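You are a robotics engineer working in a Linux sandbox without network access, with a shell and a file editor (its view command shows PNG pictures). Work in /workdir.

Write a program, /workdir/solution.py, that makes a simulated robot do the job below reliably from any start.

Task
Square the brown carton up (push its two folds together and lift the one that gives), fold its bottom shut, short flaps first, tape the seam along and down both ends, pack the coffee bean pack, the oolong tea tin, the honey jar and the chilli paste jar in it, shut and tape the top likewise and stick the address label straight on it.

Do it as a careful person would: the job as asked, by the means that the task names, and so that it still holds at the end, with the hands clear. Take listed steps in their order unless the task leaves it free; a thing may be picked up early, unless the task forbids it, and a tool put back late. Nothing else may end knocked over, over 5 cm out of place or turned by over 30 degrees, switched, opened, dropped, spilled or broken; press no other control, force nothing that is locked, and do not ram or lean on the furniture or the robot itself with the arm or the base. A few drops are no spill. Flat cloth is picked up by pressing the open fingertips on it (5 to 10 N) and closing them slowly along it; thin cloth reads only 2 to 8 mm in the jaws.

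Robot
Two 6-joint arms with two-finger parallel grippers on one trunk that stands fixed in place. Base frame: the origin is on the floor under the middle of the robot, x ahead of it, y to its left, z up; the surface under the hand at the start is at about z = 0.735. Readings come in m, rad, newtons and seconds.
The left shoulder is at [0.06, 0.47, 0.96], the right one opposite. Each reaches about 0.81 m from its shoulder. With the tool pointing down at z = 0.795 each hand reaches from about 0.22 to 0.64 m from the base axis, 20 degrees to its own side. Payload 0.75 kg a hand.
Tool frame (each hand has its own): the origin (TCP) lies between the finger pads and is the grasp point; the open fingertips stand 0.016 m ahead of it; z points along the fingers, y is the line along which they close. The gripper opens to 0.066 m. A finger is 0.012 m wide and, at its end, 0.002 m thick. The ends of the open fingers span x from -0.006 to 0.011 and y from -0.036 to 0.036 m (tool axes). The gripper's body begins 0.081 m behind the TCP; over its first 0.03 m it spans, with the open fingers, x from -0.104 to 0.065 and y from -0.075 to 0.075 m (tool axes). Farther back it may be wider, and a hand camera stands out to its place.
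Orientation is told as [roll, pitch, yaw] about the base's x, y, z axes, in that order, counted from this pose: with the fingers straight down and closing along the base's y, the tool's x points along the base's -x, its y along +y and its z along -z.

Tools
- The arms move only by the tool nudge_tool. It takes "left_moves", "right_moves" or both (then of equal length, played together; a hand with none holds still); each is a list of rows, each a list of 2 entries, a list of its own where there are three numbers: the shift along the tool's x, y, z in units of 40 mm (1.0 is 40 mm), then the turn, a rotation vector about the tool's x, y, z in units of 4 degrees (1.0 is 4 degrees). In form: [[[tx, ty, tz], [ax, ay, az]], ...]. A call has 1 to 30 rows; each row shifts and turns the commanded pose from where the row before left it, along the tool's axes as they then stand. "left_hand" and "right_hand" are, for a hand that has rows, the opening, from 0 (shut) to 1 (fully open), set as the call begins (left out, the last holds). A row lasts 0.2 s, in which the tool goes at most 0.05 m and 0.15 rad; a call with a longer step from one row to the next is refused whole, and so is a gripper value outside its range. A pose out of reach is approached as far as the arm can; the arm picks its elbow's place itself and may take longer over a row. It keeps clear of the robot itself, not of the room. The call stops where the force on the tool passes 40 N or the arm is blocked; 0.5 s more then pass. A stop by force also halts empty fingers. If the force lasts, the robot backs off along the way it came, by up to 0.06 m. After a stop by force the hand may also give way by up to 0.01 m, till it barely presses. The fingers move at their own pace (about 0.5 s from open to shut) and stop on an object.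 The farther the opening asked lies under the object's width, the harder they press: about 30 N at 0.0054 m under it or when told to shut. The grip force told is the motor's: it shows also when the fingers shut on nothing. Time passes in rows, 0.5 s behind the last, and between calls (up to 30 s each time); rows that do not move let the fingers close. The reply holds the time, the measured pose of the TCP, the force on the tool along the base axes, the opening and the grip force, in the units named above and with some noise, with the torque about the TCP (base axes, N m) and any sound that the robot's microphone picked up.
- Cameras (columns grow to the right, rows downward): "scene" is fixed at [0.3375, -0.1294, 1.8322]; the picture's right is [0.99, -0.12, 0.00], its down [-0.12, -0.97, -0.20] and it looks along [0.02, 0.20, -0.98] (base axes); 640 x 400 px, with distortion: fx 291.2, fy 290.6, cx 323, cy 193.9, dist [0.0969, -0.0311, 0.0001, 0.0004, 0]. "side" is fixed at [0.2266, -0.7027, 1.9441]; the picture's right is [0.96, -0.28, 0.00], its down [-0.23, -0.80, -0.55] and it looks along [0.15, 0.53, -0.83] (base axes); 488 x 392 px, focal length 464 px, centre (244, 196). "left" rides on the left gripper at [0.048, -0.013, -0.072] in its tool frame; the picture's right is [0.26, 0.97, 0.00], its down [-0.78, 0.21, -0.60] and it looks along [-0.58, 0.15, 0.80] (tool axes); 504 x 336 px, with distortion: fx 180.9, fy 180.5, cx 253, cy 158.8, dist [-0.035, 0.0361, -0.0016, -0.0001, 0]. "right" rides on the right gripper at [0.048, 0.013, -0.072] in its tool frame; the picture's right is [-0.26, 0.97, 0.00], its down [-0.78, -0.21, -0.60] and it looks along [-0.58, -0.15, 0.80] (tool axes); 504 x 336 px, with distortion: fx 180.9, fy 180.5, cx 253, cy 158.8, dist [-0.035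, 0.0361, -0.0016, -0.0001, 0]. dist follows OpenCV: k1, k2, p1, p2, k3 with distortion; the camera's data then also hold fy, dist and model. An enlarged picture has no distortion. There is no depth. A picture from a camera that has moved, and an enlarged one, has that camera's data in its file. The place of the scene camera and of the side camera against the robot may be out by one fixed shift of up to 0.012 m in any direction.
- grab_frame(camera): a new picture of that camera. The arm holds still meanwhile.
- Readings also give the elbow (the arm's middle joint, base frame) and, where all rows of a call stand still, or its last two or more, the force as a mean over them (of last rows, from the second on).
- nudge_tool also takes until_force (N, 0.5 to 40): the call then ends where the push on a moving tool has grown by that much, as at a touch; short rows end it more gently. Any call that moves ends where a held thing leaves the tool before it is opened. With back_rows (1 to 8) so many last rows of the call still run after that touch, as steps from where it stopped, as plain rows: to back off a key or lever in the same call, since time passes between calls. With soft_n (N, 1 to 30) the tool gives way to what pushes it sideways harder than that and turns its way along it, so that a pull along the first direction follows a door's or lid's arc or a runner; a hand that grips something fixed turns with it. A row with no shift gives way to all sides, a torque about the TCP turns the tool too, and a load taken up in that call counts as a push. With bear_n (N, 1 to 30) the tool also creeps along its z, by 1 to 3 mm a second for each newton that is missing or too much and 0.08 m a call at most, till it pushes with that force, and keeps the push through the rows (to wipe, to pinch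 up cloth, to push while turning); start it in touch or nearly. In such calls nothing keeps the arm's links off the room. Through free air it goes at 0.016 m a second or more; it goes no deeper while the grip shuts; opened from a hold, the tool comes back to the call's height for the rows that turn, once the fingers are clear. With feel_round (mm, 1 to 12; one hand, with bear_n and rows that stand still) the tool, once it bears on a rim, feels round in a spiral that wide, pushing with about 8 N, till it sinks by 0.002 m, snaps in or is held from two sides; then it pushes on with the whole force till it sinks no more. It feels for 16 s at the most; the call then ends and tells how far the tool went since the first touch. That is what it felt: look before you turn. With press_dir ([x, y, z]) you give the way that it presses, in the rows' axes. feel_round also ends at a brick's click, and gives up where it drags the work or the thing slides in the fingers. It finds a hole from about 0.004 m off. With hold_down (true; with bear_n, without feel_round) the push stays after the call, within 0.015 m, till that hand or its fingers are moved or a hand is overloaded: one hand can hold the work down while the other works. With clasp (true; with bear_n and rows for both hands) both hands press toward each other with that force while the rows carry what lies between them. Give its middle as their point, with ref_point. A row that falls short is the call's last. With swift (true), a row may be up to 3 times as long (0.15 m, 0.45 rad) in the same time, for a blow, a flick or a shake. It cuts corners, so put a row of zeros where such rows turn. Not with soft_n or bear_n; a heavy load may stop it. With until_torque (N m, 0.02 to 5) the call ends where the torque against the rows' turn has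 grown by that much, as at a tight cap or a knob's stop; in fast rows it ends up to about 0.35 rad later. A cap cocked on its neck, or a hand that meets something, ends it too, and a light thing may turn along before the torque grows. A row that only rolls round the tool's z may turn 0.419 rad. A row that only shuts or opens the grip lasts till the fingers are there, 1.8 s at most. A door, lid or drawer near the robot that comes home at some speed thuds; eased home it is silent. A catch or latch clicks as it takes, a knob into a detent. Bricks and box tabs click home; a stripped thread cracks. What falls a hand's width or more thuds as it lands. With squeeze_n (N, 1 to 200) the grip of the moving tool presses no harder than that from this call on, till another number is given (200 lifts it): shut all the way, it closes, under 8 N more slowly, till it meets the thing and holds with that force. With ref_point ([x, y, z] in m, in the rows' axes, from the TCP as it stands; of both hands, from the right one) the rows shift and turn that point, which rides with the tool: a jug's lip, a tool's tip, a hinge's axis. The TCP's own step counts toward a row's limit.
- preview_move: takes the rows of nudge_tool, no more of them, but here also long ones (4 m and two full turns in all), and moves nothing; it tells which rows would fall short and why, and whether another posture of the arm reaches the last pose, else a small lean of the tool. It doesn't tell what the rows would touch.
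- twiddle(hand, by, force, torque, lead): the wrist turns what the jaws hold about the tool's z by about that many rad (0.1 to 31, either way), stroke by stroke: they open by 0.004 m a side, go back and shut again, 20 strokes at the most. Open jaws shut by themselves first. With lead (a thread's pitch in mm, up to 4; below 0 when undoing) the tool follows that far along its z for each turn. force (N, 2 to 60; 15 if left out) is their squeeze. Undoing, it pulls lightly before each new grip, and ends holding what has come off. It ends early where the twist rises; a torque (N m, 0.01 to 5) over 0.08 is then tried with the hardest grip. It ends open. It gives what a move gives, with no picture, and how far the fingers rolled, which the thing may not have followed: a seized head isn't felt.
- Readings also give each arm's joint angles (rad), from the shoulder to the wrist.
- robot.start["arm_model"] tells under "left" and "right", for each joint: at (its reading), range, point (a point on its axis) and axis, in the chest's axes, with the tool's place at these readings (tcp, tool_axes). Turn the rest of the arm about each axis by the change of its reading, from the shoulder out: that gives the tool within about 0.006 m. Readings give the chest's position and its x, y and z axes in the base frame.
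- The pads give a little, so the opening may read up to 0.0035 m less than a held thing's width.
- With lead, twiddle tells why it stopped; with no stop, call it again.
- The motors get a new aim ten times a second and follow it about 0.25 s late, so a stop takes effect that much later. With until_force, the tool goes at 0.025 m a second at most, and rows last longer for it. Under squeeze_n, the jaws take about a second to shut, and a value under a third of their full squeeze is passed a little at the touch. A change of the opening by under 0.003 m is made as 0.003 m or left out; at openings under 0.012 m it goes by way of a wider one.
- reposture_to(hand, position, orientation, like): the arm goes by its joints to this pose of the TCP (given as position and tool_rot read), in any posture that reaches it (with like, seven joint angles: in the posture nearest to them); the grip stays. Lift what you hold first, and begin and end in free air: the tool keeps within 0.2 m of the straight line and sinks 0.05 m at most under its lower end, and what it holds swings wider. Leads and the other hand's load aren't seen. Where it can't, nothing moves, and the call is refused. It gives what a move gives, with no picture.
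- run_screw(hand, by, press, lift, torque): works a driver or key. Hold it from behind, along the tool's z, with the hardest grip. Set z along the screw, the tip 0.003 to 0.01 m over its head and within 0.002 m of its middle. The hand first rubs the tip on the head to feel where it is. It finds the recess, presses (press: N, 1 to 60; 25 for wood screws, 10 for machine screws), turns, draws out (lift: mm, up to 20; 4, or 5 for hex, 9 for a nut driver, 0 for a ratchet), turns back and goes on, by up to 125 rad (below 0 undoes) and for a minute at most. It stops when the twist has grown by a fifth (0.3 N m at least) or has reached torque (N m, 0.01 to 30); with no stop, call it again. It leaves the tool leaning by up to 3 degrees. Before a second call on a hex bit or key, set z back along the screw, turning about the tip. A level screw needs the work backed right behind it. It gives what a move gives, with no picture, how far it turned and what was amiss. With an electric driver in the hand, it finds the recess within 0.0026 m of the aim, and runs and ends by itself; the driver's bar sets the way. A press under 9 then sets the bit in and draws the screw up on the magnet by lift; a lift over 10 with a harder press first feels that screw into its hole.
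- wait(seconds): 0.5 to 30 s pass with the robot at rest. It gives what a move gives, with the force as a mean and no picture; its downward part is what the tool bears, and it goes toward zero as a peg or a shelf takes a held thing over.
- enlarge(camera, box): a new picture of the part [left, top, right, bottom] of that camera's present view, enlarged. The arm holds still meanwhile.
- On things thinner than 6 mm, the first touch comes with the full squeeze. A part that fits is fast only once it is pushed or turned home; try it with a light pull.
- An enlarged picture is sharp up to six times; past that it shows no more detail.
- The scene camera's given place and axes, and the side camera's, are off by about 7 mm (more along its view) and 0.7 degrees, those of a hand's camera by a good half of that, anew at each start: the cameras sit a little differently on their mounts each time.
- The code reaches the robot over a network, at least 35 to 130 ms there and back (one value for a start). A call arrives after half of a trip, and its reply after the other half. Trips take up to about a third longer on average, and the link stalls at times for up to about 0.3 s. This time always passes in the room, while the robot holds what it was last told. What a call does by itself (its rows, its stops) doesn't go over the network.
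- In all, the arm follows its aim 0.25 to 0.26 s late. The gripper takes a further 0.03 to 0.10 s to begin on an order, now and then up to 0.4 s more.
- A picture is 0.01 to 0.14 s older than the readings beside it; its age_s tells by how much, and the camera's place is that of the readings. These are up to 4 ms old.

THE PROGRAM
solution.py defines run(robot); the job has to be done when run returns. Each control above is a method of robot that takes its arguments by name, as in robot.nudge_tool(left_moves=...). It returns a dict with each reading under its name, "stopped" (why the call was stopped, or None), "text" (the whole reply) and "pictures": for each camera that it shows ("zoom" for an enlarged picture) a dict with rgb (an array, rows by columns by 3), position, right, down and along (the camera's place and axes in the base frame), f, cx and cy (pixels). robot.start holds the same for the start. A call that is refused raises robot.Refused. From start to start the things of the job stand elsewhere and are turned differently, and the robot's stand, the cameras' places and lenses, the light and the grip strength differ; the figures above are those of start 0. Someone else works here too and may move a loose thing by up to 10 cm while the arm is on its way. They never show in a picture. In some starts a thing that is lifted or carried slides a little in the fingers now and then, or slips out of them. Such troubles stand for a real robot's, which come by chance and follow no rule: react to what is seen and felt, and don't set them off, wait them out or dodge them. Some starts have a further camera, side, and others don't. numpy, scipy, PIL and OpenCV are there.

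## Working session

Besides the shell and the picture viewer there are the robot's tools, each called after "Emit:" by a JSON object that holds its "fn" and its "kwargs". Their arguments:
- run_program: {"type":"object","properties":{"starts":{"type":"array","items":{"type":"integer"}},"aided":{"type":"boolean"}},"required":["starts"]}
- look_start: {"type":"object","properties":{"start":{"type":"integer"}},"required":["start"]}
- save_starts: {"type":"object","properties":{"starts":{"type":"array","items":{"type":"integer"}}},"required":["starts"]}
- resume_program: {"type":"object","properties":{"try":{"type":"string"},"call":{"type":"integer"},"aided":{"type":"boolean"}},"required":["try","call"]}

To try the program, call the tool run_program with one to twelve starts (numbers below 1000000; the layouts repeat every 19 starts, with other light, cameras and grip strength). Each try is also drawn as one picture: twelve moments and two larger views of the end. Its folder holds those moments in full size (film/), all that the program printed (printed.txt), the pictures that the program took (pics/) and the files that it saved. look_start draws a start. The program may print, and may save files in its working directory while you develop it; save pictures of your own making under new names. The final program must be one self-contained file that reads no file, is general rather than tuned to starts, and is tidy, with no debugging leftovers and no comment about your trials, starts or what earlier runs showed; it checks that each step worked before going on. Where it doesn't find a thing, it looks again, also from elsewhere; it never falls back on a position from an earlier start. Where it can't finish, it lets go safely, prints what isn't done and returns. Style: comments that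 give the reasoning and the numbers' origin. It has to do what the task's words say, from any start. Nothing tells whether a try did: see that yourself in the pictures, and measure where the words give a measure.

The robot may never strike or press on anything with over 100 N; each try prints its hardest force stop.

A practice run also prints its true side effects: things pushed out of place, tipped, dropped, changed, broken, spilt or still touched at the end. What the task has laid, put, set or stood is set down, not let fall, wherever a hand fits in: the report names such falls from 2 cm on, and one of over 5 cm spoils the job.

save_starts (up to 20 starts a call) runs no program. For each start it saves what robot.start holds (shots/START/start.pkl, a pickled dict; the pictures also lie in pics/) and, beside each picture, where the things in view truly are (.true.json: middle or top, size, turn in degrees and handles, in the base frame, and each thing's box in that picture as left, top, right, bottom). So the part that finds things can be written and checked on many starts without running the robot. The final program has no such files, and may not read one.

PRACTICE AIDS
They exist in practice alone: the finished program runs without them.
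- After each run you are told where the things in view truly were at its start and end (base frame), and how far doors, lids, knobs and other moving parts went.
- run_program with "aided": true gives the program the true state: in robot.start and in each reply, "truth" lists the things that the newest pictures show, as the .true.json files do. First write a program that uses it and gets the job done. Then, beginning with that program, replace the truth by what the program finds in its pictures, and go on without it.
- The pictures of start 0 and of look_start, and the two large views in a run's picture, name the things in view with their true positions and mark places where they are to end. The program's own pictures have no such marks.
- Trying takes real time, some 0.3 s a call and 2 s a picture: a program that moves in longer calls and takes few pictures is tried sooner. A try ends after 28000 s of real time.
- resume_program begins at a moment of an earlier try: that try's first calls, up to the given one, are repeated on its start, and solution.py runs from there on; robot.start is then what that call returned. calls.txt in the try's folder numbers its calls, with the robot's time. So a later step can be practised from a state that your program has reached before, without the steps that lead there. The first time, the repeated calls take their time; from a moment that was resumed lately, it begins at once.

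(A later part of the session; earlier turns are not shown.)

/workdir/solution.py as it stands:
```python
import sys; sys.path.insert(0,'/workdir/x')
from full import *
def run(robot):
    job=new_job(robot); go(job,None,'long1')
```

```bash
cd /workdir && cat src/b_rig.py
```

```text
# -------------------------------------------------------------------- motion

# The soft joints come to rest short of their command: by their friction, against the way they last moved, and by
# their sag. Both are added to the command beforehand. The figures are command minus reading in free moves; at the
# shoulder they grow with the lever (m) on which the arm's weight hangs.
FRICTION = vec(0.15, 0.5, 0.4, 0.1, 0.2, 0.1) * DEG
SAG = vec(0, 0, 0.2, 0, 0, 0) * DEG
FRICTION_PER_LEVER = vec(0, 1.4, 0, 0, 0, 0) * DEG
SAG_PER_LEVER = vec(0, 2.2, 0, 0, 0, 0) * DEG
MAX_OPENING = 0.066


# For planning, a hand is a set of balls [x, y, z, radius] in tool axes, after the task's figures and the hand cameras'
# pictures: one finger (counted from its pad), then the rail, the two camera housings, the motor and the wrist.
FINGER_BALLS = np.array([[0, 0.002, 0.012, 0.005], [0, 0.004, 0, 0.008], [0, 0.009, -0.02, 0.014],
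                         [0, 0.014, -0.045, 0.02], [0, 0.016, -0.065, 0.022]])
HAND_BALLS = np.array([[0, y, -0.088, 0.026] for y in (-0.054, -0.018, 0.018, 0.054)] + [
    [0.05, 0, -0.08, 0.022], [-0.045, 0, -0.115, 0.025], [-0.082, 0, -0.125, 0.032],
    [0, 0, -0.125, 0.04], [0, 0, -0.165, 0.036], [0, 0, -0.2, 0.04]])
NO_BALLS = np.zeros((0, 4))


def hand_balls(opening):
    finger = FINGER_BALLS + vec(0, opening / 2, 0, 0)
    return np.r_[finger, finger * vec(1, -1, 1, 1), HAND_BALLS]


def balls_at(pose, balls):
    return np.c_[pose[0] + balls[:, :3] @ pose[1].T, balls[:, 3]]


def ball_gap(a, b):
    return float((np.linalg.norm(a[:, None, :3] - b[None, :, :3], axis=2) - a[:, None, 3] - b[None, :, 3]).min())


class Room:
    """The things to keep clear of, by name. Each is a list of boxes: (pose, half sizes, radius of the upright edges)."""

    def __init__(self):
        self.things = {}
        self.put("table", BASE, (vec(0.6, 0, TABLE - 0.2), vec(0.8, 1.5, 0.2)))
        self.put("platform", BASE, (vec(-0.08, 0, 0.8), vec(0.25, 0.7, 0.08)))      # the plate that bears the arms
        self.put("mast", BASE, (vec(-0.2, 0, 1.2), vec(0.1, 0.2, 0.5)))

    def put(self, name, pose, *boxes):
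        """Each box is (centre, half sizes) or (centre, half sizes, radius) in the frame of the pose."""
        self.things[name] = [((place(pose, centre), pose[1]), half, sum(radius)) for centre, half, *radius in boxes]

    def remove(self, *names):
        for name in names:
            self.things.pop(name, None)

    def gaps(self, balls, skip=()):
        """For balls of any array shape: the distance of each from the nearest thing."""
        out = np.inf
        for name, boxes in self.things.items():
            for (centre, axes), half, radius in boxes if name not in skip else ():
                d = np.abs((balls[..., :3] - centre) @ axes) - half + vec(radius, radius, 0)
                beside = np.linalg.norm(np.maximum(d[..., :2], 0), axis=-1) + np.minimum(d[..., :2].max(-1), 0) - radius
                inside = np.minimum(np.maximum(beside, d[..., 2]), 0)
                out = np.minimum(out, np.hypot(np.maximum(beside, 0), np.maximum(d[..., 2], 0)) + inside)
        return out - balls[..., 3]

    def corners(self, *names):
        return [placed(pose, block(0, half)) for name in names for pose, half, _ in self.things.get(name, ())]


class Arm:
    """What is known of one arm. True joint angles are the readings plus `offset`."""

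    def __init__(self, hand, reading):
        self.hand = hand
        self.offset = np.zeros(6)
        self.base = np.zeros(3)         # by how much the shoulder stands off its given place
        self.trim = np.zeros((6, 2))    # for each joint: the bias and the friction that it shows beyond the figures
        self.doubt = np.tile(np.diag([0.4 * DEG, 0.15 * DEG]) ** 2, (6, 1, 1))     # and their covariance
        self.load = NO_BALLS            # what the hand carries
        self.restart(reading)

    def restart(self, reading):
        """At the start and after a stop the robot's commanded pose is the measured one."""
        self.goal = reading             # the joint readings that are aimed at
        self.command = forward(self.hand, reading)      # copy of the robot's commanded pose, from which its rows count
        self.way = np.zeros(6)          # -1..1 for each joint: the side of its friction that it leans on
        self.doubt[:, 0, 0] += (0.3 * DEG) ** 2

    def aim(self, q):
        """Makes q the goal and returns the pose to command for it."""
        self.way = np.clip(self.way + np.clip((q - self.goal) / (0.06 * DEG), -1, 1), -1, 1)
        self.doubt[:, 0, 0] += (0.07 * DEG) ** 2 * np.abs(q - self.goal).max() / DEG / 3
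        self.goal = q
        elbow, wrist, (tcp, _) = links(self.hand, q)
        lever = (0.5 * elbow + 0.5 * wrist + 0.25 * tcp - 1.25 * SHOULDER[self.hand]) @ rot_z(SIGN[self.hand] * q[0])[:, 0]
        friction = FRICTION + FRICTION_PER_LEVER * lever + self.trim[:, 1]
        return forward(self.hand, q + friction * self.way - SAG - SAG_PER_LEVER * lever + self.trim[:, 0])

    def learn(self, reading, before):
        """A Kalman step on the trim, from the joints that were sliding in a free move or fell short of their goal."""
        for j, miss in enumerate(np.clip(self.goal - reading, -1.5 * DEG, 1.5 * DEG)):
            way = self.way[j]
            if abs(way) == 1 and (miss * way > 0 or (reading[j] - before[j]) * way > 0.2 * DEG):
                seen = self.doubt[j] @ vec(1, way)
                gain = seen / (seen @ vec(1, way) + (0.12 * DEG) ** 2)
                self.trim[j] += gain * miss
                self.doubt[j] += np.diag([(0.08 * DEG) ** 2, 0]) - np.outer(gain, seen)

    def tool(self, q):
        """The true pose of the tool at the joint readings q."""
        return shifted(forward(self.hand, q + self.offset), self.base)

    def postures(self, pose):
        return [q - self.offset for q in postures(self.hand, shifted(pose, -self.base))]

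    def solve(self, pose, near):
        """Joint readings for a true pose, in the posture nearest to `near`; None if there is none."""
        return min(self.postures(pose), key=lambda q: np.abs(q - near).sum(), default=None)

    def track(self, poses, start):
        """Joint readings along closely spaced poses; None where the arm cannot follow them without a jump."""
        out = []
        for pose in poses:
            q = self.solve(pose, start)
            if q is None or slack(q) < 0.04 or np.abs(q - start).max() > 0.7:
                return None
            out.append(q)
            start = q
        return out

    @staticmethod
    def sweep(start, end):
        """Closely spaced joint readings from start to end, each joint turning its own way.

        Rows tell only the tool's pose, which does not fix the forearm's roll while the wrist is straight. So that roll
        waits there, the hand's roll standing in for it, and the straight wrist itself is stepped over in one row."""
        track = np.linspace(start, end, 400)
        share = np.cumsum(np.clip(np.abs(track[:, 4]) - 0.1, 0.001, 0.4))
        late = start[3] + (end[3] - start[3]) * (share - share[0]) / (share[-1] - share[0]) - track[:, 3]
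        track += np.outer(late, vec(0, 0, 0, 1, 0, -1))
        kept = [start]
        for q in track[np.abs(track[:, 4]) > 0.045]:
            if np.abs(q - kept[-1]).max() > 0.085 or abs(q[4]) < 0.05 < abs(kept[-1][4]) or q[4] * kept[-1][4] < 0:
                kept.append(q)
        return np.array(kept[1:] + [end])

    def balls(self, q, opening):
        """Hand, load and forearm at the joint readings q."""
        elbow, wrist, tool = links(self.hand, q + self.offset)
        forearm = [[*(wrist + (elbow - wrist) * t), 0.04] for t in (0.2, 0.4, 0.6, 0.8, 1.0)]
        return np.r_[balls_at(tool, np.r_[hand_balls(opening), self.load]), forearm] + [*self.base, 0]


class Rig:
    """Moves both arms in true coordinates and keeps the newest readings."""

    def __init__(self, robot):
        self.robot = robot
        self.room = Room()
        self.reading = robot.start
        self.arms = {hand: Arm(hand, self.joints(hand)) for hand in HANDS}
        self.before = {hand: self.joints(hand) for hand in HANDS}      # the joints before the last call

    def joints(self, hand):
        """The joint readings, made to agree with the TCP's position, which is read five times as finely."""
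        q = np.delete(vec(*self.reading[hand + "_joint angles"]), 2)
        near = [p for p in postures(hand, (vec(*self.reading[hand + "_position"]), forward(hand, q)[1]))
                if np.abs(p - q).max() < 2 * DEG]
        return near[0] if near else q

    def pose(self, hand):
        """Where the tool truly is."""
        return self.arms[hand].tool(self.joints(hand))

    def goal(self, hand):
        """Where the tool was last sent."""
        return self.arms[hand].tool(self.arms[hand].goal)

    def width(self, hand):
        return self.reading[hand + "_width"]

    def force(self, hand):
        return vec(*self.reading[hand + "_ft_force"])

    def send(self, commands, opening=None, **options):
        """Plays commanded poses as rows, 30 to a call. Returns False if the robot stopped or fell short."""
        commands = self.sample(commands, 0.048, 0.145, {hand: self.arms[hand].command for hand in commands})
        count = len(next(iter(commands.values())))
        for first in range(0, count, 30):
            call = dict(options)
            for hand, poses in commands.items():
                arm, rows = self.arms[hand], []
                for pose in poses[first:first + 30]:
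                    shift, turn = compose(invert(arm.command), pose)
                    rows.append([(shift / 0.04).tolist(), (rotvec(turn) / (4 * DEG)).tolist()])
                    arm.command = pose
                call[hand + "_moves"] = rows
                if opening and hand in opening:
                    call[hand + "_hand"] = float(np.clip(opening[hand] / MAX_OPENING, 0, 1))
            self.before.update({hand: self.joints(hand) for hand in commands})
            self.reading = self.robot.nudge_tool(**call)
            log_move(self, commands)  # DEV
            if self.reading["stopped"] or "out of reach" in self.reading["text"]:
                for hand in commands:
                    self.arms[hand].restart(self.joints(hand))
                return False
        return True

    def follow(self, tracks, opening=None, **options):
        """Plays tracks of joint readings."""
        return self.send({hand: [self.arms[hand].aim(q) for q in track] for hand, track in tracks.items()},
                         opening, **options)

    def sample(self, routes, step, turn, starts=None):
        """Cuts routes (lists of poses, equally long for both hands) into steps that the hands take together."""
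        out = {hand: [starts[hand] if starts else self.goal(hand)] for hand in routes}
        for i in range(len(next(iter(routes.values())))):
            legs = {hand: (out[hand][-1], route[i]) for hand, route in routes.items()}
            n = int(np.ceil(max(max(norm(b[0] - a[0]) / step, norm(rotvec(a[1].T @ b[1])) / turn, 0.5)
                                for a, b in legs.values())))
            for hand, (a, b) in legs.items():
                out[hand] += [between(a, b, (k + 1) / n) for k in range(n)]
        return {hand: poses[1:] for hand, poses in out.items()}

    def plan(self, hand, route, step=0.03, turn=0.15):
        """The track of joint readings along a route, or None. Of two wrist postures with slack, the nearer is taken."""
        arm = self.arms[hand]
        poses = route[:1] + self.sample({hand: route[1:]}, step, turn, {hand: route[0]})[hand]
        tracks = [arm.track(poses, q) for q in arm.postures(route[0])]
        return max((t for t in tracks if t), default=None,
                   key=lambda t: min(0.3, *map(slack, t)) - 0.02 * np.abs(t[0] - arm.goal).sum())

    def move(self, routes, step=0.025, turn=0.11, opening=None, **options):
        """Takes one or both tools in straight lines through the given poses; step and turn are per 0.2 s row."""
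        routes = {hand: route if isinstance(route, list) else [route] for hand, route in routes.items()}
        tracks = {}
        for hand, poses in self.sample(routes, step, turn).items():
            tracks[hand] = self.arms[hand].track(poses, self.arms[hand].goal)
            if tracks[hand] is None:
                raise Trouble(f"the {hand} arm cannot reach along the way it needs")
        return self.follow(tracks, opening, **options)

    def miss(self, hand, point=vec(0, 0, TIP)):
        """From where that point of the tool was sent to where it is."""
        return place(self.pose(hand), point) - place(self.goal(hand), point)

    def settle(self, *hands, point=vec(0, 0, TIP), within=0.0015, rounds=4):
        """In free air: learns from what is left between goal and reading, and works it off at that point of the tool.

        A hand that still misses by 4 mm leans on something. What it has learnt is then dropped, and False returned."""
        trims = {hand: self.arms[hand].trim.copy() for hand in hands}
        for left in range(rounds, -1, -1):
            tracks = {}
            for hand in hands:
                arm, q = self.arms[hand], self.joints(hand)
                arm.learn(q, self.before[hand])
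                self.before[hand] = q
                if left and (np.abs(self.miss(hand, point)) > within).any():
                    miss = arm.goal - q
                    arm.way = np.where(np.abs(miss) > 0.07 * DEG, np.sign(miss), 0.5 * arm.way)
                    tracks[hand] = [arm.goal] * 2
            if not tracks or not self.follow(tracks):
                break
            hands = tuple(tracks)
        held = [hand for hand in trims if norm(self.miss(hand, point)) > 0.004]
        for hand in held:
            self.arms[hand].trim = trims[hand]
        return not held

    def grip(self, opening, rows=3, **options):
        """Sets the openings (m) while the arms stand still."""
        return self.send({hand: [self.arms[hand].command] * rows for hand in opening}, opening, **options)

    def swing(self, hand, q, point=None):
        """Goes evenly by the joints to the joint readings q: unlike a straight move, this can pass the straight wrist.

        With a `point` of the tool, the first three joints bend the way so that this point goes straight."""
        arm = self.arms[hand]
        for _ in range(3):
            track = arm.sweep(arm.goal, q)
            if point is not None:
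                line = np.linspace(place(arm.tool(arm.goal), point), place(arm.tool(q), point), len(track) + 1)
                for p, target in zip(track, line[1:]):
                    p[:3] = least_squares(lambda x: place(arm.tool(np.r_[x, p[3:]]), point) - target, p[:3]).x
            if self.follow({hand: track}) and np.abs(self.joints(hand) - q).max() < 0.3:
                return
            # Rows tell only the tool's pose: the robot has stalled at the straight wrist, or has bent it the other way.
            pose = arm.aim(q)
            try:
                self.reading = self.robot.reposture_to(
                    hand=hand, position=pose[0].tolist(), like=np.insert(q, 2, 0.0).tolist(),
                    orientation=Rotation.from_matrix(pose[1] @ DOWN).as_euler("xyz").tolist())
                log_move(self, [hand], 'reposture')  # DEV
                if not self.reading["stopped"] and np.abs(self.joints(hand) - q).max() < 0.3:
                    arm.command = pose
                    return
                arm.restart(self.joints(hand))
            except self.robot.Refused as e:
                P("   REFUSED reposture", hand, q, self.joints(hand), e)  # DEV
                arm.goal = self.joints(hand)
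        raise Trouble(f"the {hand} arm does not get into the posture it needs")

    # ------------------------------------------------------------ planning

    def gaps(self, hand, track, skip=(), opening=None):
        """For each posture of a track: how far the arm is from the room's things and, unless skipped, the other arm."""
        opening = self.width(hand) if opening is None else opening
        balls = np.array([self.arms[hand].balls(q, opening) for q in track])
        gaps = self.room.gaps(balls, skip).min(axis=1)
        other = other_hand(hand)
        if other not in skip:
            there = self.arms[other].balls(self.arms[other].goal, self.width(other))
            gaps = np.minimum(gaps, [ball_gap(b, there) for b in balls])
        return gaps

    def merit(self, hand, route, skip=(), opening=None):
        """(merit, track) of a route. 1 is 0.22 rad of slack and 12 mm of room or more; under 0 it does not work."""
        track = self.plan(hand, route)
        if track is None:
            return -9.0, None
        return min(min(map(slack, track)) / 0.22, self.gaps(hand, track, skip, opening).min() / 0.012, 1.0), track

    def choose(self, options, routes_of, what, skip=(), opening=None, least=-0.4):
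        """The first option whose routes ({hand: poses}) have full merit, else the best; with its routes and tracks."""
        best = least, None
        for option in options:
            routes, tracks, worst = routes_of(option), {}, 1.0
            for hand, route in routes.items():
                if worst > best[0]:
                    merit, tracks[hand] = self.merit(hand, route, tuple(skip) + tuple(routes), opening)
                    worst = min(worst, merit)
            if worst > best[0]:
                best = worst, (option, routes, tracks)
            if worst == 1.0:
                break
        log_choice(what, best)  # DEV
        if best[1] is None:
            raise Trouble(f"there is no room or reach to {what}")
        return best[1]

    def travel(self, hand, q, skip=()):
        """Takes a hand through free air to the joint readings q: straight if it can, else by the joints and round."""
        arm = self.arms[hand]
        start, end = self.goal(hand), arm.tool(q)
        ends = self.gaps(hand, [arm.goal, q], skip)

        def margin(track):
            # 30 mm of room are wanted, less near an end that has less itself.
            at = np.array([arm.tool(p)[0] for p in track])
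            wanted = np.minimum(0.03, np.minimum(ends[0] + 0.3 * np.linalg.norm(at - start[0], axis=1),
                                                 ends[1] + 0.3 * np.linalg.norm(at - end[0], axis=1)))
            return (self.gaps(hand, track, skip) - wanted).min()

        line = arm.track(self.sample({hand: [end]}, 0.035, 0.12)[hand], arm.goal)
        if line and np.abs(line[-1] - q).max() < 0.01 and min(map(slack, line)) > min(0.2, slack(q), slack(arm.goal)) - 0.02 \
                and margin(line) > -0.004 and self.follow({hand: line}):
            return
        best = -0.02, None
        for stops in self.detours(hand, q):
            legs = zip([arm.goal] + stops, stops)
            value = margin([p for a, b in legs for p in arm.sweep(a, b)])
            if value > best[0]:
                best = value, stops
            if value > -0.004:
                break
        if best[1] is None:
            raise Trouble(f"the {hand} arm finds no free way")
        for stop in best[1]:
            self.swing(hand, stop)

    def detours(self, hand, q):
        """Lists of stops that end at q, the short ones first: none, then over the start, over the end and over both."""
        arm = self.arms[hand]

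        def over(p):
            pose = arm.tool(p)
            home = unit((SHOULDER[hand] - pose[0]) * vec(1, 1, 0))
            found = [arm.solve(shifted(pose, Z * up + home * back), p)
                     for up, back in ((0.08, 0), (0.08, 0.08), (0.16, 0.05), (0.16, 0.15), (0.25, 0.15), (0.04, 0.2))]
            return [f for f in found if f is not None and slack(f) > 0.04]

        first, last = over(arm.goal), over(q)
        ways = [[q]] + [[p, q] for p in first + last] + [[a, b, q] for a in first for b in last]
        return sorted(ways, key=lambda way: len(way) + np.abs(np.diff([arm.goal] + way, axis=0))[:, :3].sum())

    def enter(self, options, routes_of, what, skip=(), opening=None):
        """Chooses among routes and takes the hands to their first poses; returns the option and its routes."""
        option, routes, tracks = self.choose(options, routes_of, what, skip, opening)
        if opening is not None and any(abs(self.width(hand) - opening) > 0.004 for hand in routes):
            self.grip({hand: opening for hand in routes}, rows=1)
        for hand, track in tracks.items():
            self.travel(hand, track[0])
        return option, routes
```

```bash
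cd /workdir && cat x/devtools.py; cat e1.py e2.py; cat build.py; cat dry S
```

```text
# appended after the sources in dev builds
import pickle,json,os,time,sys,glob,copy,traceback
np.set_printoptions(precision=4,suppress=True,linewidth=190)
_LOG=None
QUIET=[True]
DRY=bool(os.environ.get('DRY'))
def P(*a):
    global _LOG
    if _LOG is None: _LOG=open('log.txt','a')
    print(*a,file=_LOG,flush=True)
def log_move(rig,hands,tag=None):
    r=rig.reading
    if not DRY and not r['stopped'] and 'out of reach' not in r['text']:
        with open('moves.pkl','ab') as f:
            for h in hands: a=rig.arms[h]; pickle.dump((h,a.command,rig.joints(h),a.goal,a.way,rig.force(h),vec(*r[h+'_ft_torque']),len(a.load)),f)
    extra=[l for l in r['text'].split('\n') if not l.startswith(('time','left_','right_','chest','left joints','right joints','stops so far')) and l]
    if tag: extra.append(tag)
    if QUIET[0] and not extra: return
    if extra and all(e.startswith('heard') for e in extra) and QUIET[0]: P(f'   #{rig.robot.n}',*extra); return
    for h in hands:
        (p,R),(gp,gR)=rig.pose(h),rig.goal(h)
        P(f"#{rig.robot.n} t={r['time']} {h[0]} {np.round(gp,3)} e{np.round((p-gp)*1000).astype(int)} r{np.round(rotvec(R@gR.T)/DEG,1)} F{rig.force(h)} w{r[h+'_width']} {r[h+'_finger_force']} q{np.round(rig.joints(h),2)}")
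    if extra: P('   !!',[f.name for f in traceback.extract_stack()[:-1] if f.name in Job.__dict__ or f.name in('travel','swing','settle')][-3:],extra)
_M=[1]
def log_choice(what,best): _M[0]=best[0]; P('   CHOICE',what,round(best[0],2),best[1] and np.round(best[1][0],3) if isinstance(best[1] and best[1][0],float) else str(best[1] and best[1][0]).replace('np.float64',''))
FRAME=[0,0,0]
def mine(t):
    t=dict(t); R=rot_z(FRAME[0]*DEG); f=lambda p:[round(float(v),4) for v in R@vec(*p)+vec(FRAME[1],FRAME[2],0)]
    for k in('centre','pivot','top'):
        if k in t: t[k]=f(t[k])
    if 'handles' in t: t['handles']=[f(p) for p in t['handles']]
    if 'yaw' in t: t['yaw']=round(t['yaw']+FRAME[0],1)
    return t
class Counted:
    def __init__(s,robot,n=0): s._r=robot; s.n=n; s.start=robot.start; s.Refused=robot.Refused; s.truth={}; s._t(robot.start)
    def _t(s,r):
        if r.get('truth'): s.truth={t['name'].replace('brown carton ',''):mine(t) for t in r['truth']}
    def __getattr__(s,k):
        f=getattr(s._r,k)
        def g(**kw):
            r=f(**kw); s.n+=1; s._t(r); return r
        return g
def truths(start):
    tr={}
    for f in glob.glob(f'/workdir/shots/{start%19}/pics/*.true.json')+glob.glob(f'/workdir/shots/{start%19+19}/pics/*.true.json'):
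        d=json.load(open(f))
        for t in (d if isinstance(d,list) else d.get('things',d)): tr[t['name']]=t
    return {n:mine(t) for n,t in tr.items()}
def true_pose(T,name):
    "pose in my conventions of gun, label, flat carton, goods"
    t=T.get({'gun':'red tape gun','label':'address label','carton':'brown carton'}.get(name,name))
    if not t: return None
    c=vec(*t['centre']); R=rot_z((t['yaw']+(90 if name in('label','carton') else 0))*DEG)
    if name=='gun': return c-R@vec(-.036,-.0095,0),R
    if name=='carton': return vec(*(c+R@vec(0,-.075,0))[:2],TABLE+FLAT[2]),R
    return (c,R) if name=='label' else (c-Z*GOODS[name][2]/2,R)
def true_carton(T,guess):
    "the true carton in the frame nearest to the guess, and which flaps were listed"
    th=next((T[n]['now'] if n!='back wall' else 180-T[n]['now'] for n in('left wall','right wall','back wall') if n in T),90-guess.skew)*DEG
    up=vec(np.cos(th),0,np.sin(th))*WIDE
    loc={'brown carton':-up,'back wall':up,'left wall':-X*LONG,'right wall':X*LONG}
    for e,s in(('bottom',-1),('top',1)):
        for n,p in(('front',Y*s*.051-up),('back',Y*s*.051+up),('left',vec(-LONG,s*.046,0)),('right',vec(LONG,s*.046,0))): loc[f'{n} {e} flap']=p
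    names=[n for n in loc if n in T]
    A=np.array([loc[n] for n in names]);B=np.array([T[n]['pivot' if 'flap' in n else 'centre'] for n in names])
    if len(A)<3 or np.linalg.svd(A-A.mean(0))[1][1]<.02: return None,None
    R=Rotation.align_vectors(B-B.mean(0),A-A.mean(0))[0].as_matrix(); c=B.mean(0)-R@A.mean(0)
    axes=min((np.c_[np.cross(R[:,0]*a,R[:,1]*b),R[:,0]*a,R[:,1]*b] for a in(1,-1) for b in(1,-1)),key=lambda m:norm(rotvec(m.T@guess.top[1])))
    d=axes.T@R@up; ang=[list(guess.upper),list(guess.lower)]; known=np.zeros((2,4),bool)
    for n in names:
        if 'flap' in n:
            p=axes.T@R@loc[n]; e=int(p[2]<0); i=(0 if p[0]>0 else 1) if n[0] in 'fb' else (2 if p[1]>0 else 3); ang[e][i]=round(T[n]['now'],1); known[e,i]=True
    return Carton((c+axes[:,2]*HALF_HIGH,axes),np.arctan2(-d[1]*np.sign(d[0]),abs(d[0]))/DEG,tuple(ang[0]),tuple(ang[1])),known
def show(c):
    z=c.top[1][:,2]
    return f"{np.round(c.top[0],3)} yaw {heading(c.top[1][:,1])/DEG-90:.1f} tilt {np.arccos(np.clip(z[2],-1,1))/DEG:.0f} skew {c.skew:.0f} up {np.round(c.upper).astype(int)} low {np.round(c.lower).astype(int)}"
def gunpose(rig,grasp,hand='right'):
    "grasp (tool in gun frame) refitted from the truth"
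    g=rig.robot.truth.get('red tape gun')
    if not g: P('   (no gun truth)'); return grasp
    tool=rig.pose(hand)
    def mk(x): return grasp[0]+vec(x[0],0,x[1]),rot_y(x[2])@grasp[1]@rot(vec(x[3],0,x[4]))
    def res(x):
        G=compose(tool,invert(mk(x)))
        return np.r_[place(G,vec(-.036,-.0095,0))-g['centre'],place(G,vec(-.128,-.026,0))-g['handles'][0],x[:2]*.2,x[3:]*.01]
    f=least_squares(res,np.zeros(5)); out=mk(f.x); z=out[1][:,2]
    P('   GUN phi',round(np.arctan2(z[0],-z[2])/DEG,1),'at',out[0],'wobble',np.round(f.x[3:]/DEG,1),'res',np.round(f.fun[:6]*1000),'w',rig.width(hand))
    return out
def pack_view(v):
    v=copy.copy(v); v.rgb=cv2.imencode('.jpg',v.rgb,[cv2.IMWRITE_JPEG_QUALITY,96,cv2.IMWRITE_JPEG_SAMPLING_FACTOR,cv2.IMWRITE_JPEG_SAMPLING_FACTOR_444])[1]; return v
def records(path):
    out=[]
    with open(path+'/rec.pkl','rb') as f:
        while True:
            try: out.append(pickle.load(f))
            except EOFError: return out
def unpack(r):
    v=copy.copy(r['view']); v.rgb=cv2.imdecode(v.rgb,1); return v
class Recording:
    "mix-in: notes, records and checkpoints"
    step=''
    def record(s,kind,name,view,**more):
        rig=s.rig; T=rig.robot.truth; true,known=true_carton(T,s.carton) if T else (None,None)
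        r=dict(kind=kind,name=name,step=s.step,n=rig.robot.n,view=pack_view(view),T=T,guess=s.carton,true=true,known=known,at=dict(s.at),wood=s.wood,
               tools={h:rig.pose(h) for h in HANDS},q={h:rig.joints(h)+rig.arms[h].offset for h in HANDS},w={h:rig.width(h) for h in HANDS},load=len(rig.arms['right'].load),**more)
        with open('rec.pkl','ab') as f: pickle.dump(r,f)
        return r
    def carton_view(s): return s.cameras.zoom(place(s.carton.top,-Z*.04),.24)
    def note(s,tag,skew=None):
        if DRY: return
        rig=s.rig; r=s.record('note',tag,s.carton_view()); t=f"   > #{rig.robot.n} {tag}: "+(show(r['true']) if r['true'] else '?')
        if tag.startswith('label') and 'address label' in r['T']: l=r['T']['address label']; t+=f" label {l['centre']} {l['yaw']} {l['tilt']} {l['foot_top_z']}"
        if s.step in [n.split()[0] for n in GOODS]: t+=str([(l['centre'],l['yaw'],l['tilt']) for n,l in r['T'].items() if n.startswith(s.step)])
        P(t,*[np.round(rig.miss(h)*1000).astype(int) for h in HANDS],[rig.width(h) for h in HANDS])
        if skew is not None and r['true'] and abs(r['true'].skew-skew)>15: raise Trouble('DEV: not opened')
    def stage(s,name):
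        if DRY: return
        job=s.job; rb=s.rig.robot; s.rig.robot=None
        pickle.dump((job,rb.n,list(FRAME)),open(f'ck_{name}.pkl','wb')); s.rig.robot=rb; P('CK',name,rb.n,'t',s.rig.reading['time'])
class DevEyes(Recording,Eyes):
    "carton and held gun from the truth, the rest by sight"
    def carton_truth(s,r):
        true=r['true']
        if true is None:
            T=dict(r['T'])
            for cam in('side','scene'): s.rig.robot.grab_frame(camera=cam); T.update(s.rig.robot.truth)
            true=true_carton(T,s.carton)[0]
        return true
    def level(s,c):
        yaw=heading(c.top[1][:,1])-np.pi/2
        return c._replace(top=(c.top[0],rot_z(yaw)@(np.eye(3) if c.top[1][2,2]>.7 else rot_y(-np.pi/2))))
    def look(s,name):
        if DRY: return s.carton.top if name=='carton' else s.at[name]
        if name=='carton' and s.step=='square':
            s.rig.robot.grab_frame(camera='scene'); T=s.rig.robot.truth; th=next((T[n]['now'] if n!='back wall' else 180-T[n]['now'] for n in('left wall','right wall','back wall') if n in T),2)
            if th>4 or s.carton.skew<80: s.carton=s.carton._replace(skew=90-th)
        if name=='carton' and s.carton.skew<84:
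            true=s.carton_truth(s.record('look',name,s.carton_view())); d=(true.top[0]-s.carton.top[0])*1000
            P('   CARTON',show(true),'off',np.round(d).astype(int))
            z=true.top[1][:,2]@s.carton.top[1][:,2]
            if z<.95 or abs(true.skew-s.carton.skew)>25 and s.step!='square' or np.abs(np.subtract(true.upper,s.carton.upper)).max()>32: raise Trouble('DEV: carton is not as expected: '+show(s.carton))
            s.carton=s.level(true); return s.expect()
        near=s.at[name][0]; reach={"carton":0.3,"gun":0.24}.get(name,0.17); v=s.cameras.zoom(near,reach); r=s.record('look',name,v)
        score,pose=s.FINDERS[name]([v],s.wood,near,(reach,reach+.05)); t=true_pose(r['T'],name)
        err=t and np.round(np.r_[(pose[0]-t[0])[:2]*1000,wrap(heading(pose[1][:,0])-heading(t[1][:,0]),np.pi)/DEG],1)
        P('   LOOK',name,round(score,2),pose[0],'moved',np.round((pose[0]-near)*1000),'err',err)
        if t and norm(err[:2])>5: pose=t; P('   !! sight is off; truth taken')
        s.enter(name,pose); return s.carton.top if name=='carton' else pose
    def moved(s,name):
        if DRY: return False
        if name=='carton':
            r=s.record('moved',name,s.carton_view()); true=s.carton_truth(r); d=apart(true.top,s.carton.top)
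        else:
            r=s.record('moved',name,s.cameras.zoom(s.at[name][0],.24 if name=='gun' else .17)); T=dict(r['T'])
            T.update(s.record('hand',name,s.cameras.from_hand('left' if name in GOODS else 'right')[0])['T']); t=true_pose(T,name)
            d=(norm((t[0]-s.at[name][0])[:2]),0) if t else (0,0)
        if d[0]>.012 or d[1]>.12: P('   !! MOVED',name,np.round(d,3)); return True
    def gun_in_hand(s,grasp):
        if DRY: return GUN_GRASP[0],rot_y(-float(os.environ.get('PHI',27))*DEG)@GUN_GRASP[1]
        v=s.cameras.from_hand('right')[0]; out=gunpose(s.rig,grasp); s.record('gun','gun',v,grasp=out,before=grasp); return out
def fit_frame(eyes):
    eyes.rig.robot.grab_frame(camera='scene'); T=eyes.rig.robot.truth
    pairs=[(true_pose(T,n)[0][:2],p[0][:2]) for n,p in eyes.at.items() if true_pose(T,n)]; a,b=map(np.array,zip(*pairs))
    f=least_squares(lambda x:(a@rot_z(x[0]*DEG)[:2,:2].T+x[1:]-b).ravel()*1000,np.zeros(3),loss='soft_l1'); FRAME[:]=f.x; P('FRAME',f.x,'res',np.round(f.fun))
def new_job(robot,kind=DevEyes,cache=True):
    if DRY:
        rig=Rig(Counted(robot)); eyes=kind(rig); job=eyes.job=Job(rig,eyes)
        rig.room.things,eyes.at,eyes.corner,eyes.carton=pickle.load(open(f'/workdir/x/lay/{robot.number%19}.pkl','rb')); job.park(*HANDS); return job
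    rig=Rig(Counted(robot)); eyes=kind(rig); job=eyes.job=Job(rig,eyes); c=eyes.cameras
    f='/workdir/x/cache/%s.pkl'%'_'.join('%.4f'%v for v in c.given.pose[0])
    if cache and os.path.exists(f):
        c.scene_error,c.mount_error,arms=pickle.load(open(f,'rb'))
        for h in HANDS: rig.arms[h].offset,rig.arms[h].base=arms[h]
        rig.room.put("all", BASE, (vec(0.6, 0, 0.78), vec(0.6, 1, 0.05)), (vec(0.8, 0, 0.87), vec(0.17, 0.8, 0.17)),(vec(0.8, 0.8, 1), vec(0.31, 0.29, 1)))
        job.park(*HANDS); rig.room.remove('all'); eyes.take_stock()
    else:
        job.get_ready()
        out=(c.scene_error,c.mount_error,{h:(rig.arms[h].offset,rig.arms[h].base) for h in HANDS})
        try: pickle.dump(out,open(f,'wb'))
        except OSError: pickle.dump(out,open('cache_'+os.path.basename(f),'wb'))
    if robot.start.get('truth'): fit_frame(eyes)
    eyes.stage('ready'); return job
def resume(robot,run,name,kind=None):
    job,n,FRAME[:]=pickle.load(open(f'/workdir/runs/{run}/ck_{name}.pkl','rb'))
    job.rig.robot=Counted(robot,n); Fake.rig=job.rig
    if kind: job.eyes.__class__=kind
    return job
def go(job,first=None,last=None):
    steps=job.steps(); names=[n for n,_ in steps]
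    for name,step in steps[names.index(first) if first else 0:names.index(last)+1 if last else None]:
        job.eyes.step=name; P('STEP',name)
        try: step()
        except Trouble as e:
            P('TROUBLE',name,e); job.eyes.note('trouble')
            if DRY: print('TROUBLE',name,e)
            return False
        job.eyes.stage(name)
    job.eyes.note('end'); return True
class Fake:
    "kinematic stand-in for dry runs of experiments"
    Refused=type('Refused',(Exception,),{})
    def __init__(s,start):
        s.number=start; s.start=pickle.load(open(f'/workdir/shots/{start%19}/start.pkl','rb')); s.start.pop('truth',0)
        s.r=dict(s.start); s.r['text']=''; s.r['stopped']=None; s.rows=0
    def _go(s,**kw):
        for h in HANDS:
            s.r[h+'_joint angles']=np.insert(Fake.rig.arms[h].goal,2,0); s.r[h+'_position']=forward(h,Fake.rig.arms[h].goal)[0]
            if h+'_hand' in kw: s.r[h+'_width']=kw[h+'_hand']*MAX_OPENING
        s.rows+=max(len(kw.get('left_moves',[])),len(kw.get('right_moves',[])))+3
        return dict(s.r)
    nudge_tool=reposture_to=wait=_go
_init=Rig.__init__
def _init2(s,*a): _init(s,*a); Fake.rig=s
Rig.__init__=_init2
_track=Arm.track
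def _track2(s,poses,start):
    out=_track(s,poses,start)
    if out is None and sys._getframe(1).f_code.co_name=='move':
        for i,p in enumerate(poses):
            q=s.solve(p,start)
            if q is None or slack(q)<.04 or np.abs(q-start).max()>.7: P('TRACK FAIL',s.hand,i,len(poses),p[0],'z',p[1][:,2],'q',q,'from',start); break
            start=q
    return out
Arm.track=_track2
_choose=Rig.choose
def explain(s,options,routes_of,what,skip,opening):
    best=None; reach={}
    for o in options:
        routes=routes_of(o); sk=tuple(skip)+tuple(routes); ms={h:s.merit(h,r,sk,opening) for h,r in routes.items()}; m=min(v[0] for v in ms.values())
        m-=.01*sum(not postures(h,p) for h,r in routes.items() for p in r)
        if best is None or m>best[0]: best=m,o,routes,ms,sk
    m,o,routes,ms,sk=best; out=f'WHY {what} {m:.2f} {o}'.replace('np.float64','')
    for hand,(mm,tr) in ms.items():
        if tr is None: out+=f' | {hand} no track '+str([round(max(map(slack,postures(hand,p)),default=-9),2) for p in routes[hand]])
        elif mm<1:
            B=np.array([s.arms[hand].balls(q,s.width(hand) if opening is None else opening) for q in tr]); g={n:s.room.gaps(B,[k for k in s.room.things if k!=n]) for n in s.room.things if n not in sk}
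            k=int(np.argmin([slack(q) for q in tr]))
            out+=f' | {hand} slack {slack(tr[k]):.2f} @{k}/{len(tr)} '+(str(np.round(tr[k],1)) if slack(tr[k])<.2 else '')+' '.join(f'{n[:6]} {v.min()*1000:.0f}@{v.min(1).argmin()} b{v.min(0).argmin()}' for n,v in g.items() if v.min()<.012)
    P(out)
    if DRY: print(out)
def _choose2(s,options,routes_of,what,skip=(),opening=None,least=-0.4):
    try: out=_choose(s,options,routes_of,what,skip,opening,least)
    except Trouble:
        explain(s,options,routes_of,what,skip,opening)
        raise
    if os.environ.get('WHY') and os.environ['WHY'] in what and _M[0]<.6: explain(s,[out[0]],routes_of,what,skip,opening)
    return out
Rig.choose=_choose2
def run(robot):
    job=new_job(robot); go(job,None,os.environ.get('LAST'))
def run(robot):
    job=new_job(robot); go(job,None,'long1')
#!/usr/bin/env python3
"""build.py            -> final solution.py (no DEV lines)
   build.py exp.py     -> x/full.py (sources+devtools) and solution.py = experiment importing it"""
import sys,glob,re
src=''.join(open(f).read() for f in sorted(glob.glob('/workdir/src/*.py')))
open('/workdir/x/full.py','w').write(src+'\n'+open('/workdir/x/devtools.py').read())
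if len(sys.argv)>1:
    if sys.argv[1]!='-': open('/workdir/solution.py','w').write("import sys; sys.path.insert(0,'/workdir/x')\nfrom full import *\n"+open(sys.argv[1]).read())
else:
    open('/workdir/solution.py','w').write(''.join(l for l in src.splitlines(True) if not l.rstrip().endswith('# DEV')))
#!/bin/bash
# dry START... : kinematic dry run of solution.py; logs in /tmp/dry/START/log.txt
one() { mkdir -p /tmp/dry/$1; cd /tmp/dry/$1; rm -f *; DRY=1 OMP_NUM_THREADS=1 python3 -c "
import runpy,sys,time; sys.path.insert(0,'/workdir/x'); import full
t=time.time(); f=full.Fake($1); runpy.run_path('/workdir/solution.py')['run'](f)
low=[' '.join(l.split()[1:]) for l in open('log.txt') if 'CHOICE' in l and ' 1.0 ' not in l]
print('layout $1 sim %d s cpu %d s'%(f.rows*.2,time.time()-t),'; '.join(l.split(' (')[0] for l in low))" 2>&1 | tail -${T:-4} | cut -c1-${C:-400}; }
export -f one; printf '%s\n' "$@" | xargs -P2 -I{} bash -c 'one {}'
#!/bin/bash
# S RUN FROMSTEP N start... : condensed logs
r=$1; f=$2; n=$3; shift 3
for s in "$@"; do echo == $s; sed -n "/STEP $f/,\$p" runs/${r}_start$s/log.txt | grep -v "^CK\|CHOICE.* 1.0 \|LOOK${X:+\|$X}" | sed 's/up \[0 0 0 0\] low \[0 0 0 0\]//; s/low \[0 0 0 0\]//; s/array//g; s/  */ /g; s/\[ /[/g; s/(\[/[/g; s/\])/]/g' | cut -c1-${C:-160} | head -$n; done
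```

```bash
cd /workdir && cat src/a_math.py src/c4_carton.py src/c5_eyes.py
```

```text
from functools import partial
from itertools import product
from typing import NamedTuple

import cv2
import numpy as np
from scipy.optimize import least_squares
from scipy.spatial.transform import Rotation

# ------------------------------------------------------------------ geometry
# A pose is a pair (position, rotation matrix); the matrix's columns are the frame's axes in the base frame.

X, Y, Z = np.eye(3)
DEG = np.pi / 180
TABLE = 0.735                       # height of the table top, as the task gives it
DOWN = np.diag([-1.0, 1.0, -1.0])   # the tool's axes at roll = pitch = yaw = 0
BASE = np.zeros(3), np.eye(3)


class Trouble(Exception):
    """A step cannot go on; the text says why."""


def vec(*values):
    return np.array(values, float)


def norm(v):
    return float(np.linalg.norm(v))


def unit(v):
    return np.asarray(v, float) / norm(v)


def rot_x(a):
    c, s = np.cos(a), np.sin(a)
    return np.array([[1, 0, 0], [0, c, -s], [0, s, c]])


def rot_y(a):
    c, s = np.cos(a), np.sin(a)
    return np.array([[c, 0, s], [0, 1, 0], [-s, 0, c]])


def rot_z(a):
    c, s = np.cos(a), np.sin(a)
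    return np.array([[c, -s, 0], [s, c, 0], [0, 0, 1]])


def rot(v):
    """Rotation matrix of a rotation vector."""
    return cv2.Rodrigues(np.asarray(v, float))[0]


def rotvec(m):
    return Rotation.from_matrix(m).as_rotvec()


def wrap(a, period=2 * np.pi):
    return (a + period / 2) % period - period / 2


def heading(v):
    return float(np.arctan2(v[1], v[0]))


def axes_zy(z, y):
    """Tool axes with the fingers along z and closing as nearly along y as that allows."""
    z = unit(z)
    y = unit(y - z * (y @ z))
    return np.c_[np.cross(y, z), y, z]


def axes_zx(z, x):
    """Tool axes with the fingers along z and the camera's side as nearly toward x as that allows."""
    return axes_zy(z, np.cross(z, x))


def compose(a, b):
    return a[0] + a[1] @ b[0], a[1] @ b[1]


def place(pose, point):
    """Where a point that is given in a pose's frame lies."""
    return pose[0] + pose[1] @ point


def posed(axes, point, at):
    """The pose with these axes that has its own `point` at the place `at`."""
    return at - axes @ point, axes


def invert(a):
    return -a[1].T @ a[0], a[1].T


def between(a, b, t):
    return a[0] + (b[0] - a[0]) * t, a[1] @ rot(rotvec(a[1].T @ b[1]) * t)


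def shifted(pose, d):
    return pose[0] + d, pose[1]


def as_pose(six):
    return six[:3], rot(six[3:6])


def apart(a, b):
    """Distance and angle between two poses."""
    return norm(a[0] - b[0]), norm(rotvec(a[1].T @ b[1]))


def nudged(pose, change):
    """A pose that is shifted on the table by change[:2] and turned there by change[2]."""
    return pose[0] + vec(*change[:2], 0), rot_z(change[2]) @ pose[1]


def placed(pose, points):
    return pose[0] + points @ pose[1].T


def directions(vectors):
    return vectors / np.linalg.norm(vectors, axis=-1, keepdims=True)


def block(centre, half):
    """The corners of a box."""
    return centre + np.array(list(product((-1, 1), repeat=3))) * half


def circle(centre, radius, count=24):
    """Points on a level circle."""
    angles = np.arange(count) * 2 * np.pi / count
    return centre + radius * np.c_[np.cos(angles), np.sin(angles), 0 * angles]


# ---------------------------------------------------------------- kinematics
# Link lengths, shoulder places and joint ranges are those of robot.start["arm_model"]. Its third joint is fixed and
# left out, and the left arm's yaw and roll joints count the other way round.

HANDS = ("left", "right")
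SIGN = {"left": -1, "right": 1}
SHOULDER = {"left": vec(0.06, 0.47, 0.96), "right": vec(0.06, -0.47, 0.96)}
UPPER_ARM, UPPER_ARM_CRANK = np.hypot(0.3, 0.06), np.arctan2(0.06, 0.3)
FOREARM, WRIST_TO_TCP = 0.3, 0.2
JOINT_LOW = vec(-3.054, -1.815, 0.035, -3.054, -1.832, -3.054)
JOINT_HIGH = vec(3.054, 1.221, 3.106, 3.054, 2.199, 3.054)
FLANGE = np.array([[0, 0, 1.0], [0, 1, 0], [-1, 0, 0]])
TIP = 0.016                         # the fingertips stand this far ahead of the TCP


def other_hand(hand):
    return "right" if hand == "left" else "left"


def links(hand, q):
    """Elbow, wrist centre and tool pose at the joint angles q."""
    s = SIGN[hand]
    base = rot_z(s * q[0])
    elbow = SHOULDER[hand] + base @ vec(np.sin(q[1] + UPPER_ARM_CRANK), 0, np.cos(q[1] + UPPER_ARM_CRANK)) * UPPER_ARM
    fore = base @ rot_y(q[1] + q[2] - np.pi / 2)
    wrist = elbow + fore[:, 0] * FOREARM
    tool = fore @ rot_x(s * q[3]) @ rot_y(q[4]) @ rot_x(s * q[5]) @ FLANGE
    return elbow, wrist, (wrist + tool[:, 2] * WRIST_TO_TCP, tool)


def forward(hand, q):
    return links(hand, q)[2]


def postures(hand, pose):
    """The two elbow-up sets of joint angles that give the pose (wrist bent either way); none if out of reach."""
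    s = SIGN[hand]
    w = pose[0] - pose[1][:, 2] * WRIST_TO_TCP - SHOULDER[hand]
    d = norm(w)
    if not 0.05 < d < UPPER_ARM + FOREARM - 1e-4:
        return []
    yaw = heading(w)
    lift = np.arctan2(np.hypot(w[0], w[1]), w[2]) - np.arccos((UPPER_ARM**2 + d * d - FOREARM**2) / (2 * UPPER_ARM * d))
    bend = np.pi - np.arccos((UPPER_ARM**2 + FOREARM**2 - d * d) / (2 * UPPER_ARM * FOREARM))
    m = (rot_z(yaw) @ rot_y(lift + bend - np.pi / 2)).T @ pose[1] @ FLANGE.T
    return [vec(s * yaw, lift - UPPER_ARM_CRANK, bend + UPPER_ARM_CRANK, s * np.arctan2(k * m[1, 0], -k * m[2, 0]),
                k * np.arccos(np.clip(m[0, 0], -1, 1)), s * np.arctan2(k * m[0, 1], k * m[0, 2])) for k in (1, -1)]


def slack(q):
    """How far (rad) a posture is from the joints' ends, the stretched elbow and the straight (singular) wrist."""
    return float(min((q - JOINT_LOW).min(), (JOINT_HIGH - q).min(), q[2] - 0.36, abs(q[4]) - 0.1))


# -------------------------------------------------------------------- carton
# The carton's frame lies in the middle of the hinges of the long flaps that are worked on: z out of that end, y along
# the seam, to the left. A flap is named by the axis that points out of its wall; its angle (degrees) counts inward.

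OUTS = (X, -X, Y, -Y)


def hinge(out):
    return out * vec(WIDE, LONG, 0) - Z * 0.005 * abs(out[1])      # the short flaps' hinges lie 5 mm lower


def on_flap(out, angle, r, off=0.005):
    """The point r from a flap's hinge and `off` out of its middle plane."""
    c, s = np.cos(angle * DEG), np.sin(angle * DEG)
    return hinge(out) + (Z * c - out * s) * r + (Z * s + out * c) * off


def with_flap(out, angle, pose):
    """A pose that has turned with a flap by the angle."""
    turn = rot(np.cross(out, Z) * angle * DEG)
    return hinge(out) + turn @ (pose[0] - hinge(out)), turn @ pose[1]


class Carton(NamedTuple):
    top: tuple                  # the pose of its frame
    skew: float = 0             # by how many degrees the short walls lean, their +x ends to the right
    upper: tuple = (0,) * 4     # the flaps' angles at that end, in the order of OUTS
    lower: tuple = (0,) * 4     # and at the other end

    def panels(self):
        """The four walls, the upper flaps and the lower ones: (pose in the carton's frame, half sizes) of each."""
        walls, upper, lower = [], [], []
        lean, mirror = rot_z(-self.skew * DEG), np.diag([1, 1, -1])
        for out, up, low in zip(OUTS, self.upper, self.lower):
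            foot, axes = (lean @ out * WIDE, np.eye(3)) if out[0] else (out * LONG, lean)
            half = np.abs(out) * CARD / 2 + (Y * LONG if out[0] else X * WIDE)
            high = HALF_HIGH + hinge(out)[2]
            walls.append(((foot - Z * HALF_HIGH, axes), half + Z * high))
            for flaps, angle, end in ((upper, up, np.eye(3)), (lower, low, mirror)):
                turned = end @ axes @ rot(np.cross(out, Z) * angle * DEG) @ end
                centre = foot - Z * HALF_HIGH + end @ Z * high + turned @ end @ Z * FLAP / 2
                flaps.append(((centre, turned), half - 0.002 * (half > CARD) + Z * FLAP / 2))
        return walls + upper + lower

    def boxes(self):
        return [(compose(self.top, pose), half, 0) for pose, half in self.panels()]

    def left_fold(self):
        """Of a lying carton: the frame on the table in the middle of its lower left edge."""
        at = place(self.top, vec(0, 0.111 + 0.075 * np.sin(self.skew * DEG), -HALF_HIGH))
        return vec(*at[:2], TABLE), rot_z(heading(self.top[1][:, 1]) - np.pi / 2)


def lying_at(fold, skew):
    """The frame and skew of a carton that lies with its lower left edge there."""
    at = vec(-HALF_HIGH, -0.111 - 0.075 * np.sin(skew * DEG), CARD / 2 + WIDE * np.cos(skew * DEG))
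    return {"top": compose(fold, (at, rot_y(-np.pi / 2))), "skew": skew}


class Eyes:
    """Finds the things, keeps their last poses and enters them into the room."""

    FINDERS = {"carton": find_flat, "gun": find_gun, "label": find_label,
               **{name: partial(find_good, name=name) for name in GOODS}}
    BOXES = {"carton": [(0 * Z, FLAT)],
             "gun": [(0 * Z, vec(0.054, 0.054, GUN_HALF), 0.054), (vec(-0.125, -0.026, 0), vec(0.065, 0.01, 0.02)),
                     (vec(0.085, -0.045, 0), vec(0.033, 0.028, GUN_HALF), 0.02), (vec(-0.05, -0.005, -0.026), vec(0.022, 0.027, 0.003))],
             "label": [(vec(0.026, 0, -0.0375), vec(0.059, 0.06, 0.0375)), (0 * Z, LABEL)],
             **{name: [(Z * size[2] / 2, vec(*size[:3]) / 2, size[0] / 2 * (size[0] == size[1]))] for name, size in GOODS.items()}}

    def __init__(self, rig):
        self.rig, self.room, self.cameras = rig, rig.room, Cameras(rig)
        self.at, self.wood, self.corner, self.carton = {}, None, None, None

    def expect(self, **changes):
        """Notes what a step should have made of the carton."""
        self.carton = self.carton._replace(**changes)
        self.room.things["carton"] = self.carton.boxes()
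        return self.carton.top

    def enter(self, name, pose):
        self.at[name] = pose
        self.room.put(name, pose, *self.BOXES[name])
        if name == "carton":
            self.carton = Carton(**lying_at(compose(pose, (Y * FLAT[1] - Z * FLAT[2], np.eye(3))), 88))
        return pose

    def take_stock(self):
        """Finds all things. Returns the plan of the table and, for its pixels, the heights of the level faces."""
        views = self.cameras.survey()
        table = Plan(views, vec(0.52, 0.12, TABLE), (0.36, 0.8))
        self.wood = wood_tints(Plan(views, vec(0.48, 0.1, TABLE), (0.17, 0.5)))
        self.corner = find_corner(table, self.wood)
        # The end of a wooden wall abuts on the table's left side, from 0.29 m behind that corner.
        self.room.put("wall", (self.corner, np.eye(3)), (vec(0.48, 0.25, 0.5), vec(0.2, 0.255, 1)))
        for name, finder in self.FINDERS.items():
            # Gun and label are sought where the right hand reaches, the goods where the left does; all before the leaflet.
            y = {"carton": 0.1, "gun": -0.25, "label": -0.25}.get(name, 0.45)
            score, pose = finder(views, self.wood, vec(self.corner[0] + 0.18, y), (0.21, 0.45 if name == "carton" else 0.32))
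            P('   STOCK', name, round(score, 2), pose[0], round(heading(pose[1][:, 0]) / DEG, 1))  # DEV
            if score < 0.35:
                raise Trouble(f"the {name} is not in sight")
            self.enter(name, pose)
        tray = find_tray(views, self.wood, np.mean([self.at[name][0] for name in GOODS], axis=0), self.room.corners(*GOODS))
        self.room.put("tray", tray, (0 * Z, TRAY, 0.015))
        foot = find_leaflet(table, self.wood)
        if foot:
            self.room.put("leaflet", (foot[0], foot[1] @ rot_y(27 * DEG)), (vec(0.02, 0, 0.15), vec(0.02, 0.22, 0.15)))

        def hidden(*names):
            return grown(table.cover(self.room.corners(*names)), 4)

        seen, flat = Colours(table.rgb, self.wood), self.at["carton"]
        wood = grown(grown((np.abs(seen.yellow) < 0.15) & (np.abs(seen.warm) < 0.2) & (seen.light > -0.7) & table.shown, 10), -10)
        heights = np.where(wood & ~hidden("tray", "leaflet", *self.FINDERS) & (table.grid[..., 0] > self.corner[0] + 0.005), TABLE, np.nan)
        # The flat carton's upper side rises from 7 mm at its left fold to 12 mm over the 0.15 m of its narrow wall.
        rise = np.clip((FLAT[1] - (table.grid - flat[0]) @ flat[1][:, 1]) / 0.15, 0, 1)
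        for face, covered, z in ((self.room.corners("carton"), hidden("gun", *GOODS), TABLE + 0.007 + 0.0052 * rise),
                                 ([placed(tray, block(0, vec(0.078, 0.078, 0)))], hidden(*GOODS), TRAY_FLOOR),
                                 ([placed(self.at["label"], block(0, LABEL))], hidden(), LABEL_HEIGHT)):
            heights = np.where(grown(table.cover(face), -3) & ~covered, z, heights)
        return table, heights

    def find(self, name):
        """Finds a thing anew, as far round its last place as someone may have moved it."""
        near = self.at[name][0]
        reach = {"carton": 0.3, "gun": 0.24}.get(name, 0.17)
        score, pose = self.FINDERS[name]([self.cameras.zoom(near, reach)], self.wood, near, (reach, reach + 0.05))
        P('   LOOK', name, round(score, 2), pose[0], round(heading(pose[1][:, 0]) / DEG, 1), 'moved', np.round((pose[0] - near) * 1000))  # DEV
        return score, pose
```

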